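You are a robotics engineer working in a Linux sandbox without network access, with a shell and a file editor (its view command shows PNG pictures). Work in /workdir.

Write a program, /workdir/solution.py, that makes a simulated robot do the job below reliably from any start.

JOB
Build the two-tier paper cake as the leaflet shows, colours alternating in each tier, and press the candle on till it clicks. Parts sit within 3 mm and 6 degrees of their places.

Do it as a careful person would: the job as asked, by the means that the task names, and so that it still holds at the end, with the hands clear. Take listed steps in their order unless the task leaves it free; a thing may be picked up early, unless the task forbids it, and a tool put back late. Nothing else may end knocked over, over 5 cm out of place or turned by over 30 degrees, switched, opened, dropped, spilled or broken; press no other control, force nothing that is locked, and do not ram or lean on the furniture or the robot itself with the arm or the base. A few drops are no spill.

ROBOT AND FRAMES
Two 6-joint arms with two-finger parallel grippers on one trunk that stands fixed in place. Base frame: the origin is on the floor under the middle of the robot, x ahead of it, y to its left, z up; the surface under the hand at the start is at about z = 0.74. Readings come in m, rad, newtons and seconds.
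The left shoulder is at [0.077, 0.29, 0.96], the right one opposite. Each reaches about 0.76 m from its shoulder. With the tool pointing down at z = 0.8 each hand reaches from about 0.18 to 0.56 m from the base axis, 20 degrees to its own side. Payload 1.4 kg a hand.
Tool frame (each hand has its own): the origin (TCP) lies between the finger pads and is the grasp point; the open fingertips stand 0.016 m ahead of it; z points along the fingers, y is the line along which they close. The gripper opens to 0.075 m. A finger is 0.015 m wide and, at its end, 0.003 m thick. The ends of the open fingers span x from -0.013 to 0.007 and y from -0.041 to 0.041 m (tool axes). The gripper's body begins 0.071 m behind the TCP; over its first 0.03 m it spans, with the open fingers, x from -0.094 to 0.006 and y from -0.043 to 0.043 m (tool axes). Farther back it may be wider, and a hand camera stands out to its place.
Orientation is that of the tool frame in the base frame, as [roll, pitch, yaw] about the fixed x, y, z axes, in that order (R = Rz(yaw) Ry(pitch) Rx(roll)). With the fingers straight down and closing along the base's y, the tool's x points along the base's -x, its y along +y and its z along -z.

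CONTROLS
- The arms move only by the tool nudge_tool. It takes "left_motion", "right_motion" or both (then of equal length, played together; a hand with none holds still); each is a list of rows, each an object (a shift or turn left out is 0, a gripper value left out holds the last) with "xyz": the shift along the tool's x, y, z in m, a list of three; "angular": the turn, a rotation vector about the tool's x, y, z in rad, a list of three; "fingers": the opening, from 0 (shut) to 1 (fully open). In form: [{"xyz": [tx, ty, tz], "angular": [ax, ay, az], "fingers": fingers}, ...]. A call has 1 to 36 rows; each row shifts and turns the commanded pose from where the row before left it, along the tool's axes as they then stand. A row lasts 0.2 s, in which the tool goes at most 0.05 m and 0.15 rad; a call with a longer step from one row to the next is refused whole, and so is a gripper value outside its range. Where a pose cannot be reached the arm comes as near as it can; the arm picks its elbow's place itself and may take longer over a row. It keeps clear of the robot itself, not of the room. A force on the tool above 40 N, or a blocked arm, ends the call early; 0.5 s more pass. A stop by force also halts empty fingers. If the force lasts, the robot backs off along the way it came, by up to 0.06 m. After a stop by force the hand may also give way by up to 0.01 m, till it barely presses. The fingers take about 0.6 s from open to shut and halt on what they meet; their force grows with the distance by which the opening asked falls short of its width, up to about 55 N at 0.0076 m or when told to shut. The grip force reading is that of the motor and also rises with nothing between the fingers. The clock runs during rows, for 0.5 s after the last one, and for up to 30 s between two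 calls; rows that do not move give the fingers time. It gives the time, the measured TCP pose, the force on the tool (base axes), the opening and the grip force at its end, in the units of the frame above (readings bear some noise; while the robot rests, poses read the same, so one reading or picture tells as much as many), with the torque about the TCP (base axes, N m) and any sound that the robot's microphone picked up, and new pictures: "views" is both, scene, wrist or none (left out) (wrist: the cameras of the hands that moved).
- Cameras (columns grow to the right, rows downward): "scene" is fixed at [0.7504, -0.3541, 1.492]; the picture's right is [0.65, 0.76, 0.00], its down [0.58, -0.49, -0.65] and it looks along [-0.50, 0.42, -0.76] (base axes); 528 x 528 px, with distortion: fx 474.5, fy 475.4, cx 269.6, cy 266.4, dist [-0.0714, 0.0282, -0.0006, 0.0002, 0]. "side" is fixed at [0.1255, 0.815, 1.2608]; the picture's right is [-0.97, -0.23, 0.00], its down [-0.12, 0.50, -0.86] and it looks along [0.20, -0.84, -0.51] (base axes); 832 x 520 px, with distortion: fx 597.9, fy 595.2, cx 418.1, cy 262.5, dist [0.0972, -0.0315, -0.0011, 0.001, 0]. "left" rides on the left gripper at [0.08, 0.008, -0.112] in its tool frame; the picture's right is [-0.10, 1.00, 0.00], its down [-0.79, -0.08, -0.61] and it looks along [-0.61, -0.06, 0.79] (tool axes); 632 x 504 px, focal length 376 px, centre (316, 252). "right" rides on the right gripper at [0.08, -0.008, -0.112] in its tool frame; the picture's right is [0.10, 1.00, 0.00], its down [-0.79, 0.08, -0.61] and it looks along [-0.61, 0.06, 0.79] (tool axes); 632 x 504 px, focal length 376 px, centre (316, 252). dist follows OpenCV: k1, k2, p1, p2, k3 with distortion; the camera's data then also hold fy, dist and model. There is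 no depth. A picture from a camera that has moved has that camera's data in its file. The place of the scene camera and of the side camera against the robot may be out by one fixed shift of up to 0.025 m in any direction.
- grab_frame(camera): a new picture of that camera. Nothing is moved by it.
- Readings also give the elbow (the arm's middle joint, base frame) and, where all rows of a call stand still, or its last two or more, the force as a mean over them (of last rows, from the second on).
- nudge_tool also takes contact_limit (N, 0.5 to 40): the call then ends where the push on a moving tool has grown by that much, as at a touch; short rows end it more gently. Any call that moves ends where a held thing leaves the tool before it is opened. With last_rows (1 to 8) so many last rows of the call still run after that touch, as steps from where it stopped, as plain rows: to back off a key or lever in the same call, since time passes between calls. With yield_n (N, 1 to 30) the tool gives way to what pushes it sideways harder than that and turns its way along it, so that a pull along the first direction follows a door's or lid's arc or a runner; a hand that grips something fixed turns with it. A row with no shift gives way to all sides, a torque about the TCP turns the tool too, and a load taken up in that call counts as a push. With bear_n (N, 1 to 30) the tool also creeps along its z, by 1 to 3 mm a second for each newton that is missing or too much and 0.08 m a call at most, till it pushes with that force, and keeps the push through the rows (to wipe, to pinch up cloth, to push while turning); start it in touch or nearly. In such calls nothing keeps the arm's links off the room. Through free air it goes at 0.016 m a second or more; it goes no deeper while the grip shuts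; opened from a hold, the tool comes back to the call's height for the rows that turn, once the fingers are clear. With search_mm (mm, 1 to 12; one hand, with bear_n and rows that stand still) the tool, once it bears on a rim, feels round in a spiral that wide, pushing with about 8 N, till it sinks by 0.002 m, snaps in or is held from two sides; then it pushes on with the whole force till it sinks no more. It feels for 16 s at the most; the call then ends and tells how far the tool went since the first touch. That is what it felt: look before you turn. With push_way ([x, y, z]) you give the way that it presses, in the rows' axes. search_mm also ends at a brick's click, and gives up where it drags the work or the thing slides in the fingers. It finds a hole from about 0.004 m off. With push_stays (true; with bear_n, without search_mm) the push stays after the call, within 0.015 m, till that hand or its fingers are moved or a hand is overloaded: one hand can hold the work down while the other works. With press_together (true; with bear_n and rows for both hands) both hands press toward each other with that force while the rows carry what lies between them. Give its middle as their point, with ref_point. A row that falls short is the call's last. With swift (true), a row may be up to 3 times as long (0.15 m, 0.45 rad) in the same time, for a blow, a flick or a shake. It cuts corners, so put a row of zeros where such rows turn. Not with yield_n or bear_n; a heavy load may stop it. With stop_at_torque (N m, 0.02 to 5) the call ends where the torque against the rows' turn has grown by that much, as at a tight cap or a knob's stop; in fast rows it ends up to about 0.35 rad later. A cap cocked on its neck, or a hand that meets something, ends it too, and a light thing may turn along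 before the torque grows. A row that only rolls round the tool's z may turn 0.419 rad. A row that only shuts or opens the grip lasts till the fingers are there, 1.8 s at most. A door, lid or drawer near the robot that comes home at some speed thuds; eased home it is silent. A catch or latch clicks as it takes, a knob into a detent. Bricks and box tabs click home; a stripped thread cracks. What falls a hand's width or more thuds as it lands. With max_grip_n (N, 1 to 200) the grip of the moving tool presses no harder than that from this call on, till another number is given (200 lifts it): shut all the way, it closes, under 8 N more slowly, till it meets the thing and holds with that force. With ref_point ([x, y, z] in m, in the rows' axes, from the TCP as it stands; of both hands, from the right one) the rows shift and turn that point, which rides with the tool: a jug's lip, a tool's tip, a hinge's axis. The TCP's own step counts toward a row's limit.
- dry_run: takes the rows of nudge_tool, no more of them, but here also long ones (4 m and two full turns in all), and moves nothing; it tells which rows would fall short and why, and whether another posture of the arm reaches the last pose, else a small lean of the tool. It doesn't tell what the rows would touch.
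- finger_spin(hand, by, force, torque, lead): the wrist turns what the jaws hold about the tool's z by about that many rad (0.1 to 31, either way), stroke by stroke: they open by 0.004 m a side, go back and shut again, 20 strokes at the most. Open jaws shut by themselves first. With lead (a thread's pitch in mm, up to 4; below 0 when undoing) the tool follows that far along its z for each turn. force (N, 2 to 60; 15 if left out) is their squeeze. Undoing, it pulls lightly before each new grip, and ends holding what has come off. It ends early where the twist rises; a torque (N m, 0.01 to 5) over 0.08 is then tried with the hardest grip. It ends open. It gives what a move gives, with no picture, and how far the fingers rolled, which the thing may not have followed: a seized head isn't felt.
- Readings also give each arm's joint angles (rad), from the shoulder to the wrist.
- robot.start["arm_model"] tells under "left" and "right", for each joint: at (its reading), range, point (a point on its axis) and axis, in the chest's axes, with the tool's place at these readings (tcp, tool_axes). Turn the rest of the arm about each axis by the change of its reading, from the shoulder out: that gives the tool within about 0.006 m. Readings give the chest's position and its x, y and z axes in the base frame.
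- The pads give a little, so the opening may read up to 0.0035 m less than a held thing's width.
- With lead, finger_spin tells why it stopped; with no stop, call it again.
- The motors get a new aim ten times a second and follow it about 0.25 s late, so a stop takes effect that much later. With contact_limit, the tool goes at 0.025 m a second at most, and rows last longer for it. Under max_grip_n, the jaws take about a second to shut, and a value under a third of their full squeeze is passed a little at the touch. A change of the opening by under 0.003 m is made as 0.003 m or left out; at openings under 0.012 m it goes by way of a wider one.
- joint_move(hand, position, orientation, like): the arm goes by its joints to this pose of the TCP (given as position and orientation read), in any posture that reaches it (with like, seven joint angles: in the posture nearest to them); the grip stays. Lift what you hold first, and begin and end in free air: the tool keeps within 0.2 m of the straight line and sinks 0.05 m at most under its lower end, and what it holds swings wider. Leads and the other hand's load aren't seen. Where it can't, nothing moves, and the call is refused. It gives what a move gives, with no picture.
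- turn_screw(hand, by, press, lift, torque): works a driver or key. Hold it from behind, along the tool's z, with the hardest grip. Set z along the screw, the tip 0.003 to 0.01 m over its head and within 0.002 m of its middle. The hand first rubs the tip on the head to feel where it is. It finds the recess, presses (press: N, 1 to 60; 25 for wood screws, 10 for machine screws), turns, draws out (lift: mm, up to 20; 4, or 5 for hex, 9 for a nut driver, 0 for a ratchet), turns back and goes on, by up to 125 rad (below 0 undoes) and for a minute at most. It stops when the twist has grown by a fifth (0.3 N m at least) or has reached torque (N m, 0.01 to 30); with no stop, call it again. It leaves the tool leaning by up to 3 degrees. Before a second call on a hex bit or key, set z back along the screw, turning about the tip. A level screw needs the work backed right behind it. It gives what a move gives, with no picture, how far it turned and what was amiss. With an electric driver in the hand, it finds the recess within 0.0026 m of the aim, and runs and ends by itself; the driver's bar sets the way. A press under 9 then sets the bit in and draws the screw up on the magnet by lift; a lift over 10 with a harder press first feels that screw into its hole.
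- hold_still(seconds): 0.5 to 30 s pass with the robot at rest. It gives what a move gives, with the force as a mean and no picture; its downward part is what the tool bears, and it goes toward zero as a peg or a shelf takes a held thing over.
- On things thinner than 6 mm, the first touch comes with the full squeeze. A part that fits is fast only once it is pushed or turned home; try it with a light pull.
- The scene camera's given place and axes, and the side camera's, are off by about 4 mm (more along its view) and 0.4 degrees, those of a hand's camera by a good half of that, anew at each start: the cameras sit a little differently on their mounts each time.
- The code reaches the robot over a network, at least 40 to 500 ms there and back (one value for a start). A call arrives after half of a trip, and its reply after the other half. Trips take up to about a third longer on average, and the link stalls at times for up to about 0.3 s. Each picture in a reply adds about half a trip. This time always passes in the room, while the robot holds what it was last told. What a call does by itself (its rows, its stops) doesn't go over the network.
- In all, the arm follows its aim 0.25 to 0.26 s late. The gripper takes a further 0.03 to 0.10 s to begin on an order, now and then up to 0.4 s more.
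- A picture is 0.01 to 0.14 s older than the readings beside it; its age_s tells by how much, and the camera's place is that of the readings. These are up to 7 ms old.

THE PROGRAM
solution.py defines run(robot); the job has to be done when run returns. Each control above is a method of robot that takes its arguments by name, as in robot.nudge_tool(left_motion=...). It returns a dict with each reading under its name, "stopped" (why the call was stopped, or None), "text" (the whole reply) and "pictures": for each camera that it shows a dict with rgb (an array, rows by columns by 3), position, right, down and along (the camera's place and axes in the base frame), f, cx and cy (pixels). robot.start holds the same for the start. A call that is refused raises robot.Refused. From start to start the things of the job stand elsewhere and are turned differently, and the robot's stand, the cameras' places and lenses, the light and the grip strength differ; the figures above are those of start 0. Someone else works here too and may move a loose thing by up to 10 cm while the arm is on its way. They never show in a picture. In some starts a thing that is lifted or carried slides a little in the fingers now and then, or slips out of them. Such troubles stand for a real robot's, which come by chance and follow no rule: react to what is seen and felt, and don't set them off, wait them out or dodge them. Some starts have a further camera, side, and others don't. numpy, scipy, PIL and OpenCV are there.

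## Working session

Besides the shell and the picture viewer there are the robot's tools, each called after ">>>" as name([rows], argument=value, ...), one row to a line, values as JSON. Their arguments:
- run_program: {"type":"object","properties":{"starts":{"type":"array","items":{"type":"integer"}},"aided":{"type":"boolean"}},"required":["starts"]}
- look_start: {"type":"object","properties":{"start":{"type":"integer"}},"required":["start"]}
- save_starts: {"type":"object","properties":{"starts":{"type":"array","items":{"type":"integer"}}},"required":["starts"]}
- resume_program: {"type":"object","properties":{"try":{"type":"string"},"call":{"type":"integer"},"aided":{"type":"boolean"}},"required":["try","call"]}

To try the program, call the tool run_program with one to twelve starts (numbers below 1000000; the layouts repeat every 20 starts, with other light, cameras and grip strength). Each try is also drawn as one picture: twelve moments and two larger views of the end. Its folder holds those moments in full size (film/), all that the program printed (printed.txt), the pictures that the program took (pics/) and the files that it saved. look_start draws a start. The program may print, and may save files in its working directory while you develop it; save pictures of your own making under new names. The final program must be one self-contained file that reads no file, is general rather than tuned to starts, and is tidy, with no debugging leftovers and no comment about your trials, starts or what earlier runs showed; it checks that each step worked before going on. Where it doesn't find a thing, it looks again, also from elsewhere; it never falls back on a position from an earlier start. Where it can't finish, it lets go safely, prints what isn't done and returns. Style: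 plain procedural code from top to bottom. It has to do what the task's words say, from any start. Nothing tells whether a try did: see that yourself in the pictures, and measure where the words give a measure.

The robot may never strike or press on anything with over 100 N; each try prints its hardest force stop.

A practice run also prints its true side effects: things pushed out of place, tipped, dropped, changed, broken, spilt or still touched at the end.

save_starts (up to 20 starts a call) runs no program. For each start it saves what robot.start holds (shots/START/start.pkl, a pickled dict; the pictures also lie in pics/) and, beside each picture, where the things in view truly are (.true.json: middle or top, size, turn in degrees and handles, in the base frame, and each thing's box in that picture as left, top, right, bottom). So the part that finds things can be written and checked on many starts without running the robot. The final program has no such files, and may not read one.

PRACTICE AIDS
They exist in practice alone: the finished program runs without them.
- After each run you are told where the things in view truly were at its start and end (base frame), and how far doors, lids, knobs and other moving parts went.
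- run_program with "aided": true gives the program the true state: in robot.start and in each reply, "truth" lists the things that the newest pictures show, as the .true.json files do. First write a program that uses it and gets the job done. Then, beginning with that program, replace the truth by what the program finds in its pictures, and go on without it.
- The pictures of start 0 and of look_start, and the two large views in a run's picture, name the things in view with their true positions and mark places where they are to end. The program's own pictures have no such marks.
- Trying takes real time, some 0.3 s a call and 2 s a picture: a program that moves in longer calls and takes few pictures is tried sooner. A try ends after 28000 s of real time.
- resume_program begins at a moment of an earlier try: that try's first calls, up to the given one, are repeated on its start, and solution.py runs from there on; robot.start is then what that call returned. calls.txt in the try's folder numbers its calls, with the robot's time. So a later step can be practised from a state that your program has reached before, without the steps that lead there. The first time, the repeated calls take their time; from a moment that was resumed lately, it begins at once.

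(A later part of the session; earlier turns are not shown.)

View /workdir/runs/041_start353/film.png

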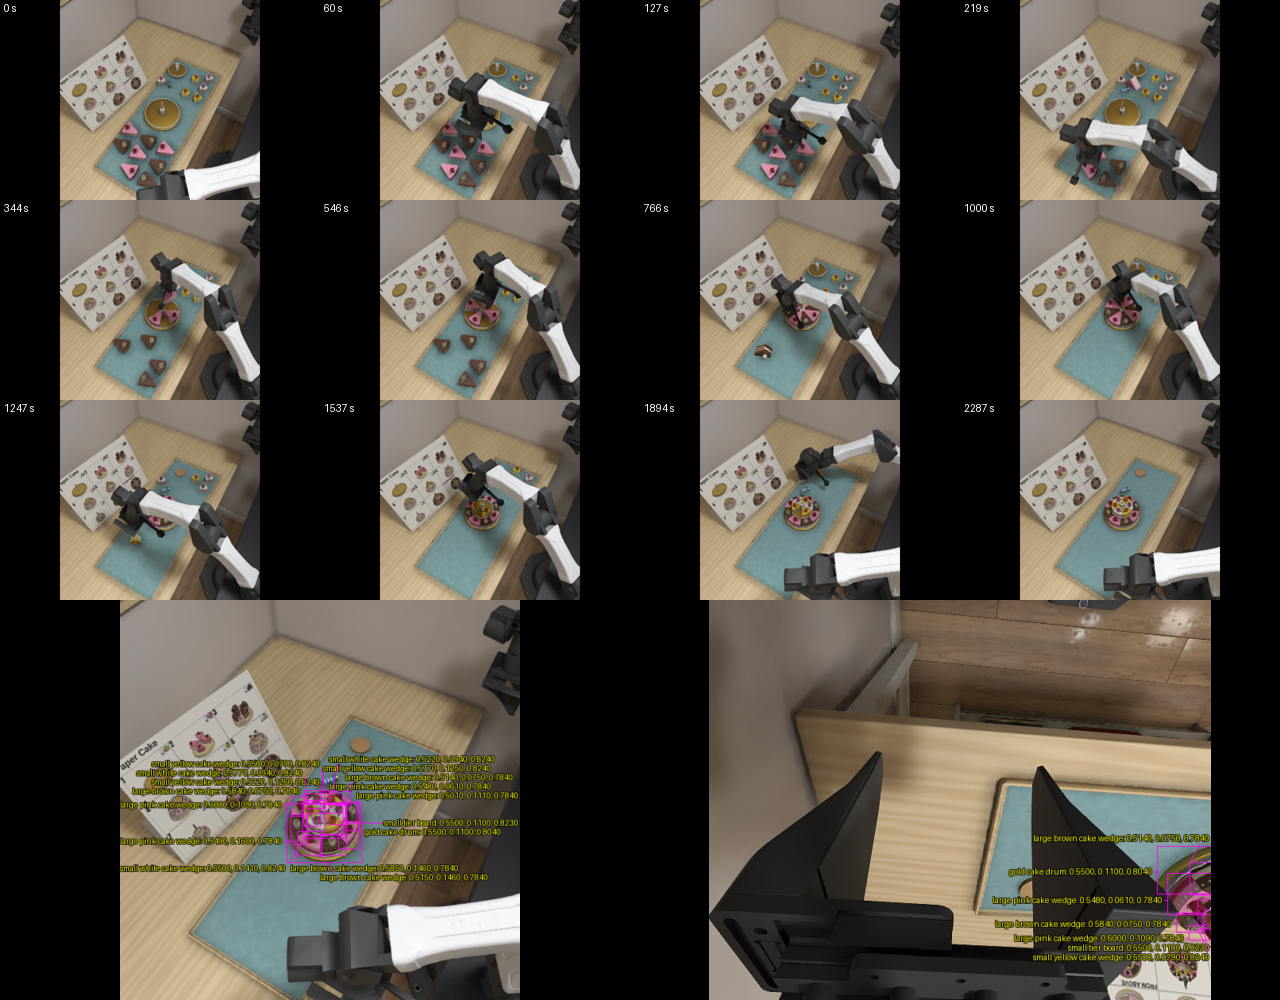

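```bash
cd /workdir && cat src/p5_motion.py src/p6_plan.py
```

```text
# ---------------------------------------------------------------- moving

POINTING_DOWN = np.diag([-1.0, 1.0, -1.0])
PARKED = {"left": (250, 440, 960), "right": (250, -360, 960)}
FULL_GAP = 75.0
# The front edge (x, z) of the slab on which the arms stand, and of the box round it that the robot keeps out of.
SLAB, KEEP_OUT = np.array([160.0, 865.0]), np.array([145.0, 880.0])


def tool_pose(place, yaw=0.0, lean=0.0):
    """The fingers point down, leaning away from the camera's side."""
    return frame(place, rotation(yaw * UP) @ rotation((0, -lean, 0)) @ POINTING_DOWN)


def within_range(hand, joints):
    limits = state[hand]["range"]
    return np.clip(joints, limits[:, 0] + 0.04, limits[:, 1] - 0.04)


def anchor(hand):
    """Give the arm a known aim at the place where it stands."""
    arm, robot = state[hand], state["robot"]
    arm["command"] = chain(arm, within_range(hand, joints_now(hand)) + arm["lead"])[0]
    try:
        state["reply"] = robot.joint_move(
            hand=hand, position=(arm["command"][:3, 3] / 1000).tolist(),
            orientation=Rotation.from_matrix(arm["command"][:3, :3]).as_euler("xyz").tolist())
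    except robot.Refused:
        arm["command"] = read_pose(state["reply"], hand)


def rows_to(command, goal, reach=48.0, swing=0.145):
    """Rows of nudge_tool from one aim to another, rounded as the robot takes them, and the aim that they end at."""
    start, step, rows = command, inv(command) @ goal, []
    count = int(max(norm(step[:3, 3]) / reach, norm(rotation_vector(step)) / swing)) + 1
    for i in range(count):
        step = inv(command) @ between(start, goal, (i + 1) / count)
        shift, turn = step[:3, 3].round(1), rotation_vector(step).round(4)
        rows.append({"xyz": (shift / 1000).tolist(), "angular": turn.tolist()})
        command = command @ frame(shift, turn)
    return rows, command


def drive(hand, aims, gap=None, **options):
    """Play joint aims, a row for each. False if the call was cut short; an error if the held part is gone."""
    arm, rows, held = state[hand], [], held_by(hand)
    for joints in aims:
        more, arm["command"] = rows_to(arm["command"], chain(arm, joints)[0])
        rows += more
    if gap is not None:
        rows[0]["fingers"] = min(gap / FULL_GAP, 1.0)
    for first in range(0, len(rows), 36):
        reply = state["reply"] = state["robot"].nudge_tool(**{hand + "_motion": rows[first:first + 36]}, **options)
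        state["clicked"] |= "snap" in reply["text"] or "click" in reply["text"]
        short = reply["stopped"] or "out of reach" in reply["text"]
        if short:
            anchor(hand)
        if held and gap_now(hand) < 0.6 * MODELS[held["kind"]]["width"]:
            raise RuntimeError(f"the {held['kind']} part slipped out of the fingers")
        if short:
            return False
    return True


def follow(hand, path, gap=None, free=True):
    """Lead the joints along a path, each aimed ahead by its friction, which moves in free air refine.

    The elbow goes down slowly: driven faster than it would sink, it hangs in its backlash, unseen by the readings.
    """
    arm, aims, last = state[hand], [], joints_now(hand)
    for joints in path:
        way = np.clip((joints - last) / 0.001, -1, 1)
        steps = np.linspace(last, joints, int(max(joints[2] - last[2], 0) / 0.06) + 2)[1:]
        aims += list(steps + arm["lead"] + friction_at(arm, joints) * way)
        last = joints
    done = drive(hand, aims + 2 * aims[-1:] + [last + arm["lead"]], gap)
    if done and free:
        lag = np.clip(last - joints_now(hand), -0.012, 0.012) * (abs(way) == 1)
        arm["lead"] = np.clip(arm["lead"] + 0.25 * lag, LEAD - 0.6 * FRICTION, LEAD + 0.6 * FRICTION)
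        arm["friction"] = np.clip(arm["friction"] + 0.15 * lag * way, 0.6 * FRICTION, 1.4 * FRICTION)
    return done


def straight_path(hand, start, goal, step):
    count = int(max(norm(goal[:3, 3] - start[:3, 3]) / step, norm(rotation_vector(inv(start) @ goal)) / 0.08)) + 1
    return [within_range(hand, joints_for(state[hand], between(start, goal, (i + 1) / count))[0]) for i in range(count)]


def glide(hand, goal, step=8.0, gap=None, free=True):
    return follow(hand, straight_path(hand, tool_now(hand), goal, step), gap, free)


def lift(hand, height):
    glide(hand, shifted(tool_now(hand), height * UP), 10)


def settle(hand, goal, point=NONE, level=0.6, upward=1.2):
    """Push the joints through their friction until a point of the tool is where goal has it."""
    arm, push = state[hand], np.zeros(6)
    for _ in range(7):
        joints = joints_now(hand)
        tool, twists = true_tool(arm, joints)
        miss = carried(goal, point) - carried(tool, point)
        turn = rotation_vector(goal @ inv(tool))
        error = within_range(hand, joints_for(arm, goal)[0]) - joints
        if abs(miss[2]) < upward and norm(turn) < 0.014 and norm(miss[:2]) < 2.5:
            if norm(miss[:2]) < level:
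                return True
            slopes = (twists[:3] - skew(carried(tool, point)) @ twists[3:])[:2, 3:5]
            error = np.r_[0, 0, 0, np.linalg.solve(slopes.T @ slopes + 900 * np.eye(2), slopes.T @ miss[:2]), 0]
        error[abs(error) < 0.001] = 0
        again = push * error > 0
        push = np.where(again, push + np.sign(error) * np.maximum(abs(error), 0.15 * FRICTION),
                        0.7 * friction_at(arm, joints) * np.sign(error))
        push = np.clip(push, -2.2 * FRICTION, 2.2 * FRICTION)
        rest = joints + arm["lead"] + error
        if not drive(hand, 3 * [rest + push] + [rest]):
            break
    return False


def press(hand, goal, point, forces):
    """Aim for goal and beyond, so that the soft joints push a point of the tool straight down with each force."""
    arm = state[hand]
    joints = within_range(hand, joints_for(arm, goal)[0])
    twists = true_tool(arm, joints)[1][:, :6]
    lifts = twists[2] - skew(carried(goal, point))[2] @ twists[3:]
    return drive(hand, [joints + arm["lead"] - lifts * force / STIFFNESS for force in forces])


def look(hand):
    """Take in a picture. If nothing in it is in its place, first let the arm come to rest."""
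    robot = state["robot"]
    view = study(hand, robot.grab_frame(camera=hand)["pictures"][hand], False)
    if view is None:
        state["reply"] = robot.hold_still(seconds=1.5)
        view = study(hand, robot.grab_frame(camera=hand)["pictures"][hand])
    return view


def look_holding(hand):
    follow_held(look(hand), held_by(hand))


def set_fingers(hand, gap, **options):
    return drive(hand, 6 * [model_joints(state[hand], state[hand]["command"])[0]], gap, **options)


def held_by(hand):
    return next((part for part in state["parts"] if part["hand"] == hand), None)


def obstacles(hand, skip=None):
    """Upright cylinders round all that is in the way of a hand: x, y, top and radius."""
    rows = [(0, 0, TRAY_HEIGHT - 6, 2000)] + [(*state[side]["points"][0, :2], 1020, 48) for side in HANDS]
    rows += [(*PARKED[side][:2], 1020, 90) for side in HANDS if hand not in (side, None)]
    for part in known_parts():
        model = MODELS[part["kind"]]
        if part is skip or part["hand"]:
            continue
        if lies(part):
            rows.append((*(middle_of(part) + model["size"] * UP), max(model["size"], 40)))
        else:
            rows += [(*carried(part["pose"], (x, 0, top)), radius) for x, radius, top in model["bulk"]]
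    return np.array(rows)


def clearance(points, cylinders):
    """How far points stay from the cylinders and from the robot's own slab."""
    aside = norm(points[:, None, :2] - cylinders[:, :2], axis=2) - cylinders[:, 3]
    return min(np.maximum(aside, points[:, None, 2] - cylinders[:, 2]).min(), (points[:, ::2] - SLAB).max(1).min())


def passes(hand, path):
    """Ask the robot whether its arm would stay clear of its own body along a path of joints."""
    arm, rows, command, last = state[hand], [], state[hand]["command"], joints_now(hand)
    for joints in path:
        for step in np.linspace(last, joints, int(abs(joints - last).max() / 0.8) + 2)[1:]:
            more, command = rows_to(command, chain(arm, step)[0], 1000, 3)
            rows += more
        last = joints
    try:
        return "meet" not in state["robot"].dry_run(**{hand + "_motion": rows})["text"]
    except state["robot"].Refused:
        return False


def route(hand, goal, points, bulge):
    """Joints that lead up, across and down to goal, as low as all that stands between allows."""
    arm, start, cylinders = state[hand], tool_now(hand), obstacles(hand)
    for height in max(start[2, 3], goal[2, 3]) + np.arange(0, 200, 10):
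        tops = [shifted(pose, (bulge * (pose[0, 3] < 320), 0, height - pose[2, 3])) for pose in (start, goal)]
        a, b = (within_range(hand, joints_for(arm, pose)[0]) for pose in tops)
        count = int(max(norm(tops[0] - tops[1]) / 24, abs(b - a).max() / 0.085)) + 2
        across = [a + (b - a) * share for share in (1 - np.cos(np.linspace(0, np.pi, count + 1)[1:])) / 2]
        if all(clearance(carried(true_tool(arm, joints)[0], points), cylinders) > 16 for joints in across):
            break
    corners = [shifted(pose, (height - pose[2, 3]) * UP) for pose in (start, goal)]
    legs = [(start, corners[0]), (corners[0], tops[0]), (tops[1], corners[1]), (corners[1], goal)]
    paths = [straight_path(hand, *leg, 15) if norm(leg[0] - leg[1]) > 1 else [] for leg in legs]
    return paths[0] + paths[1] + across + paths[2] + paths[3]


def travel(hand, goal, gap=None):
    """Go to goal over all obstacles, swinging wide where the robot's own body is in the way."""
    held, points = held_by(hand), gripper_points(gap or gap_now(hand))
    if held:
        points = np.vstack([points, carried(held["pose"], MODELS[held["kind"]]["edges"][::2, :3])])
    for bulge in (0, 40, 90):
        path = route(hand, goal, points, bulge)
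        inner = [joints for joints in path[3:-2] if chain(state[hand], joints)[0][0, 3] < 320]
        if not inner or passes(hand, path[3:-2:len(path) // 20 + 1]):
            break
    return follow(hand, path, gap)


def park(hand):
    travel(hand, tool_pose(PARKED[hand]))


def nearer_hand(place):
    return "left" if place[1] > -20 else "right"


def use(hand):
    """Take the other hand out of the way."""
    if state["working"] not in (hand, None):
        park(state["working"])
    state["working"] = hand


# ---------------------------------------------------------------- choosing grasps

LEANS = DEGREE * np.array([-33, -26, -18, -9, 0, 9, 18, 26, 33, 39, 45])
SPINS = DEGREE * np.arange(0, 360, 15)
OPEN_BY = 16.0
# Balls round the hand, as the robot keeps them from its slab: place in the tool frame and radius.
HAND_BALLS = np.array([(0, 0, -25, 48), (-30, 0, -100, 85)])


def grasp_of(model, spin, lean):
    """The tool in the frame of a part, its pads on the upright cylinder by which that is held."""
    turn = tool_pose(NONE, spin, lean)[:3, :3]
    pad, tips = turn @ (0.5, 0, 9), np.array([(6.8, 0, 15.8), (-5.8, 0, 15.8)]) @ turn[2]
    return frame(model["grip"] - (pad[0], pad[1], tips.min()), turn)


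def hover_of(tool, rise):
    """The tool drawn back to where its camera sees what lies at the grasp."""
    return shifted(tool, np.r_[-min(rise, 50) * tool[:2, 2], rise])


def toward_leaflet(points):
    """How far points reach beyond the tray's far rim, behind which the leaflet leans back."""
    a, b = sorted(cv2.boxPoints(cv2.minAreaRect(state["tray"])), key=lambda corner: -corner[0])[:2]
    outward = np.array([abs(b[1] - a[1]), (a[0] - b[0]) * np.sign(b[1] - a[1])]) / norm(b - a)
    return ((points[:, :2] - a) @ outward - 0.5 * (points[:, 2] - TRAY_HEIGHT)).max()


def tool_cost(arm, tool, rise, points, cylinders):
    """How awkward it is to have the tool, with these points on it, at a pose and by rise above it."""
    high, short = joints_for(arm, shifted(tool, rise * UP))
    if short > 0 or high[2] < LEAST_ELBOW or joint_room(arm, high) < 0.07:
        return np.inf
    low = joints_for(arm, tool)[0]
    room, clear = min(joint_room(arm, high), joint_room(arm, low)), clearance(carried(tool, points), cylinders)
    if room < 0.07 or clear < 4:
        return np.inf
    balls = carried(tool, HAND_BALLS[:, :3])[:, ::2]
    from_slab = (norm(np.maximum(balls - KEEP_OUT, 0), axis=1) - HAND_BALLS[:, 3]).min()
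    blind = carried(tool, arm["mount"][:3, 3])[0] < SLAB[0]
    tight = np.maximum([1 - room / 0.35, 1 - (high[2] - LEAST_ELBOW) / 0.4, (low[2] - 2.35) / 0.2, 2 - clear / 5,
                        1 - from_slab / 15, toward_leaflet(carried(tool, points)) / 20 - 0.5], 0)
    return (np.arccos(min(-tool[2, 2], 1)) / 0.6) ** 2 + tight @ tight + 0.02 * abs(high[5]) + 0.4 * blind


def grasp_costs(hand, part, pose, rise):
    """For each lean and spin, how awkward it is to hold the part at pose and by rise above it."""
    arm, model = state[hand], MODELS[part["kind"]]
    if norm((carried(pose, model["grip"]) - arm["points"][0])[:2]) > 700:
        return np.full((len(LEANS), len(SPINS)), np.inf)
    points, cylinders = gripper_points(model["width"] + OPEN_BY), obstacles(hand, part)
    cylinders = cylinders[norm(cylinders[:, :2] - pose[:2, 3], axis=1) - cylinders[:, 3] < 260]
    return np.array([[tool_cost(arm, pose @ grasp_of(model, spin, lean), rise, points, cylinders) for spin in SPINS]
                     for lean in LEANS])


def handicaps(hand, part, spins=SPINS):
    """What it adds to the cost of grasps that like ones have failed."""
    return sum(0.5 * (1 + np.cos(spins - way["spin"])) for way in part["failed"] if way["hand"] == hand)


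def turned(part, pose, steps):
    """The pose turned about the part's grip by so many spins."""
    grip = MODELS[part["kind"]]["grip"]
    return pose @ frame(grip, steps * SPINS[1] * UP) @ frame(-grip)


def best_way(hand, part, there, goal, here, seat=None):
    """The cheapest single grasp, given its costs there at the part and here at goal. A round part may turn."""
    turns = range(len(SPINS) if MODELS[part["kind"]]["round"] else 1)
    costs = np.array([there + np.roll(here, -steps, 1) for steps in turns])
    steps, row, column = np.unravel_index(costs.argmin(), costs.shape)
    goal = turned(part, goal, steps)
    return {"cost": costs.min() + 0.3 * (hand != state["working"]), "hand": hand, "part": part, "seat": seat,
            "source": part["pose"], "goal": goal, "spin": SPINS[column],
            "grasp": grasp_of(MODELS[part["kind"]], SPINS[column], LEANS[row]),
            "ends": [(part["pose"], there, row, column), (goal, here, row, (column + steps) % len(SPINS))]}


def cheapest(ways):
    return min(ways, key=lambda way: way["cost"])


def reaches(hand, tool):
    """Ask the robot whether the tool may come down to a pose that lies near it."""
    if tool[0, 3] > 330:
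        return True
    use(hand)
    poses = [shifted(start, (110 * (start[0, 3] < 330), 0, 60)) for start in (tool_now(hand), tool)]
    poses += [shifted(tool, shift) for shift in ((-4, 0, 70), (-6, 0, 35), (-6, 0, -4))]
    return passes(hand, [within_range(hand, joints_for(state[hand], pose)[0]) for pose in poses])


def allowed(way):
    """Whether the robot reaches both ends of a carry. If not, that grasp is struck out."""
    for pose, costs, row, column in way["ends"]:
        if not reaches(way["hand"], pose @ way["grasp"]):
            costs[max(row - 1, 0):row + 2, (column + np.arange(-1, 2)) % len(SPINS)] += 0.3
            costs[row, column] = np.inf
            return False
    return True


def free_spots(part, margin=6, count=3):
    """A few places on the tray, handy for both arms, with room for the part whichever way it is turned."""
    model, cylinders, tray = MODELS[part["kind"]], obstacles(None, part)[1:], state["tray"]
    radius = norm(model["edges"][:, :2] - model["middle"][:2], axis=1).max()
    shoulders = np.array([state[hand]["points"][0, :2] for hand in HANDS])
    spots = [np.array([x, y, TRAY_HEIGHT]) for x in range(260, 660, 10) for y in range(-350, 480, 10)
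             if cv2.pointPolygonTest(tray, (x, y), True) > radius + 2]
    chosen = []
    for spot in sorted(spots, key=lambda place: abs(norm(place[:2] - shoulders, axis=1) - 370).max()):
        if clearance(spot[None], cylinders) > radius + margin and all(norm(spot - other) > 70 for other in chosen):
            chosen.append(spot)
    return chosen[:count]


def rests_of(part, spins):
    """Poses in which the part could stand for a while, turned by each of the spins."""
    model = MODELS[part["kind"]]
    return [frame(spot, (heading(pose_of(part)) + spin) * UP) @ frame((-model["middle"][0], 0, model.get("stub", 0)))
            for spot in free_spots(part) for spin in spins]


def stopovers(part):
    """Such poses, each with the costs of the grasps there."""
    rests = rests_of(part, SPINS[::24 if MODELS[part["kind"]]["round"] else 3])
    return [(rest, {hand: grasp_costs(hand, part, rest, 50) for hand in HANDS}) for rest in rests]


def rest_for(way):
    """Where to set down a part that found no seat: where it came from, unless that suits its hold too badly."""
    hand, part = way["hand"], way["part"]
    points, cylinders = gripper_points(MODELS[part["kind"]]["width"] + OPEN_BY), obstacles(hand)
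    rests = [way["source"]] * (not part["fell"]) + rests_of(part, SPINS) or [way["source"]]
    costs = [tool_cost(state[hand], rest @ inv(part["pose"]), 30, points, cylinders) + (rest is not way["source"])
             for rest in rests]
    return rests[np.argmin(costs)]


def askew(part):
    """Whether a part may not stand level on the tray's floor: it has fallen, or it is off the tray."""
    return part["fell"] or cv2.pointPolygonTest(state["tray"], middle_of(part)[:2], True) < 0


def relay(part, there, rest, costs, goal, here):
    """The best way to set a part down at rest, counting what it costs to take it on from there."""
    way = cheapest(best_way(hand, part, there[hand], rest, costs[hand]) for hand in HANDS)
    onward = cheapest(best_way(hand, part, costs[hand], goal, here[hand]) for hand in HANDS)
    return {**way, "cost": way["cost"] + onward["cost"] + 2}


def way_in_place(part, higher=0.0):
    """A grasp, if there is one, on a part that is only to be slid or turned where it stands."""
    pose = part["pose"]
    costs = {hand: grasp_costs(hand, part, shifted(pose, higher * UP), 50) + handicaps(hand, part) for hand in HANDS}
    for _ in range(30):
        way = cheapest(best_way(hand, part, costs[hand], pose, costs[hand], part["seat"]) for hand in HANDS)
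        way["grasp"] = shifted(way["grasp"], higher * UP)
        if way["cost"] < np.inf and allowed(way):
            return way
    return None


def way_out(part):
    """A short carry, by the very edge of the fingers, for a part whose grip is too near the slab for more."""
    spin = -heading(part["pose"])
    grasp = shifted(grasp_of(MODELS[part["kind"]], spin, -26 * DEGREE), 7 * rotation(spin * UP)[:, 0])
    return {"hand": nearer_hand(middle_of(part)), "part": part, "seat": None, "source": part["pose"],
            "goal": part["pose"], "spin": spin, "grasp": grasp}


def width_of(part):
    """The gap of the fingers on a part."""
    model = MODELS[part["kind"]]
    return model["bulk"][0, 2] if lies(part) else model["width"]


def drawn_off(tool):
    """A slanting tool, drawn back level until its fingers are out from under a wedge."""
    return shifted(tool, -60 * tool[:3, 2] * (1, 1, 0))


def way_upright(part):
    """A carry that pinches a lying wedge from rose to bottom and stands it on an edge, to tip onto its bottom."""
    model, spots, ways = MODELS[part["kind"]], free_spots(part, -8, 12), []
    opened, shut = gripper_points(width_of(part) + OPEN_BY), gripper_points(width_of(part))
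    for hand, side in product(HANDS, (-1, 1)):
        arm, cylinders = state[hand], obstacles(hand, part)
        sideways = frame(NONE, (side * np.pi / 2, 0, 0)) @ frame(-10 * UP)
        grasps = [frame((model["grip"][0], 0, width_of(part) / 2), spin * UP) @ sideways for spin in SPINS]
        costs = [tool_cost(arm, part["pose"] @ grasp, 60, opened, cylinders) for grasp in grasps]
        best = np.argmin(np.add(costs, handicaps(hand, part)))
        tipped = frame(NONE, 30 * DEGREE * np.cross(UP, grasps[best][:3, 2])) @ frame(-model["middle"])
        for spot, turn in product(spots if costs[best] < np.inf else [], SPINS):
            goal = frame(spot - carried(tipped, model["edges"][:, :3])[:, 2].min() * UP, turn * UP) @ tipped
            tool, room = goal @ grasps[best], clearance(carried(goal, model["edges"][::3, :3] * (1, 1, 0)), cylinders[1:])
            if room > 3:
                cost = sum(tool_cost(arm, pose, 60, shut, cylinders) for pose in (tool, drawn_off(tool))) / 2
                ways.append({"cost": costs[best] + cost + 10 / room, "hand": hand, "part": part, "seat": None,
                             "source": part["pose"], "goal": goal, "spin": SPINS[best], "grasp": grasps[best]})
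    for way in sorted(ways, key=lambda other: other["cost"])[:40]:
        if way["cost"] < np.inf and all(reaches(way["hand"], way[end] @ way["grasp"]) for end in ("source", "goal")):
            return way
    return None


def plan(parts, seats):
    """The next carry of one of these like parts: to a seat or, if it needs a better grasp first, to a free spot."""
    kind, stops = parts[0]["kind"], {}
    model, goals = MODELS[kind], [seat_pose(kind, seat) for seat in seats]
    there = [{hand: grasp_costs(hand, part, part["pose"], 50) + handicaps(hand, part) for hand in HANDS}
             for part in parts]
    here = [{hand: grasp_costs(hand, parts[0], goal @ frame((0.6 * model["aside"], 0, 0)), model["rise"])
             for hand in HANDS} for goal in goals]
    for _ in range(150):
        direct = [[cheapest(best_way(hand, part, costs[hand], goal, here[j][hand], seats[j]) for hand in HANDS)
                   for j, goal in enumerate(goals)] for part, costs in zip(parts, there)]
        table = np.array([[min(way["cost"], 12) for way in row] for row in direct])
        pairs = list(zip(*linear_sum_assignment(table)))
        ways = [{**direct[i][j], "cost": direct[i][j]["cost"] + 4 * askew(parts[i])} for i, j in pairs]
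        if cheapest(ways)["cost"] > 3.5:
            for i, j in pairs:
                stops[i] = stops.get(i) or stopovers(parts[i])
                ways += [relay(parts[i], there[i], rest, costs, goals[j], here[j]) for rest, costs in stops[i]]
        way = cheapest(ways)
        if way["cost"] == np.inf:
            break
        if allowed(way):
            return way
    return next((way_out(part) for part in parts if carried(part["pose"], model["grip"])[0] < SLAB[0] + 30), None)
```

```bash
cd /workdir && cp -r src tmp/src_v10b && bash dev/mk.sh && cat dev/mk.sh dev/e.sh && du -sh runs && df -h /workdir | tail -1
```

```text
#!/bin/bash
# mk.sh [extra file]: development build of solution.py
cd /workdir; cat src/p*.py $1 dev/wrap.py > solution.py; python3 -m py_compile solution.py
python3 /workdir/dev/ev.py "$@" | sed 's/tilt 0//g; s/relook \[\]//; s/stop \[\]//; s/reach \[\]//; s/heard \[[^]]*\]//; s/nopick \[\]//; s/slip \[\]//; s/turn \[\]//; s/unseat 0//; s/  */ /g' | cut -c1-240
37G	runs
/dev/vda        252G   41G   42G  50% /
```

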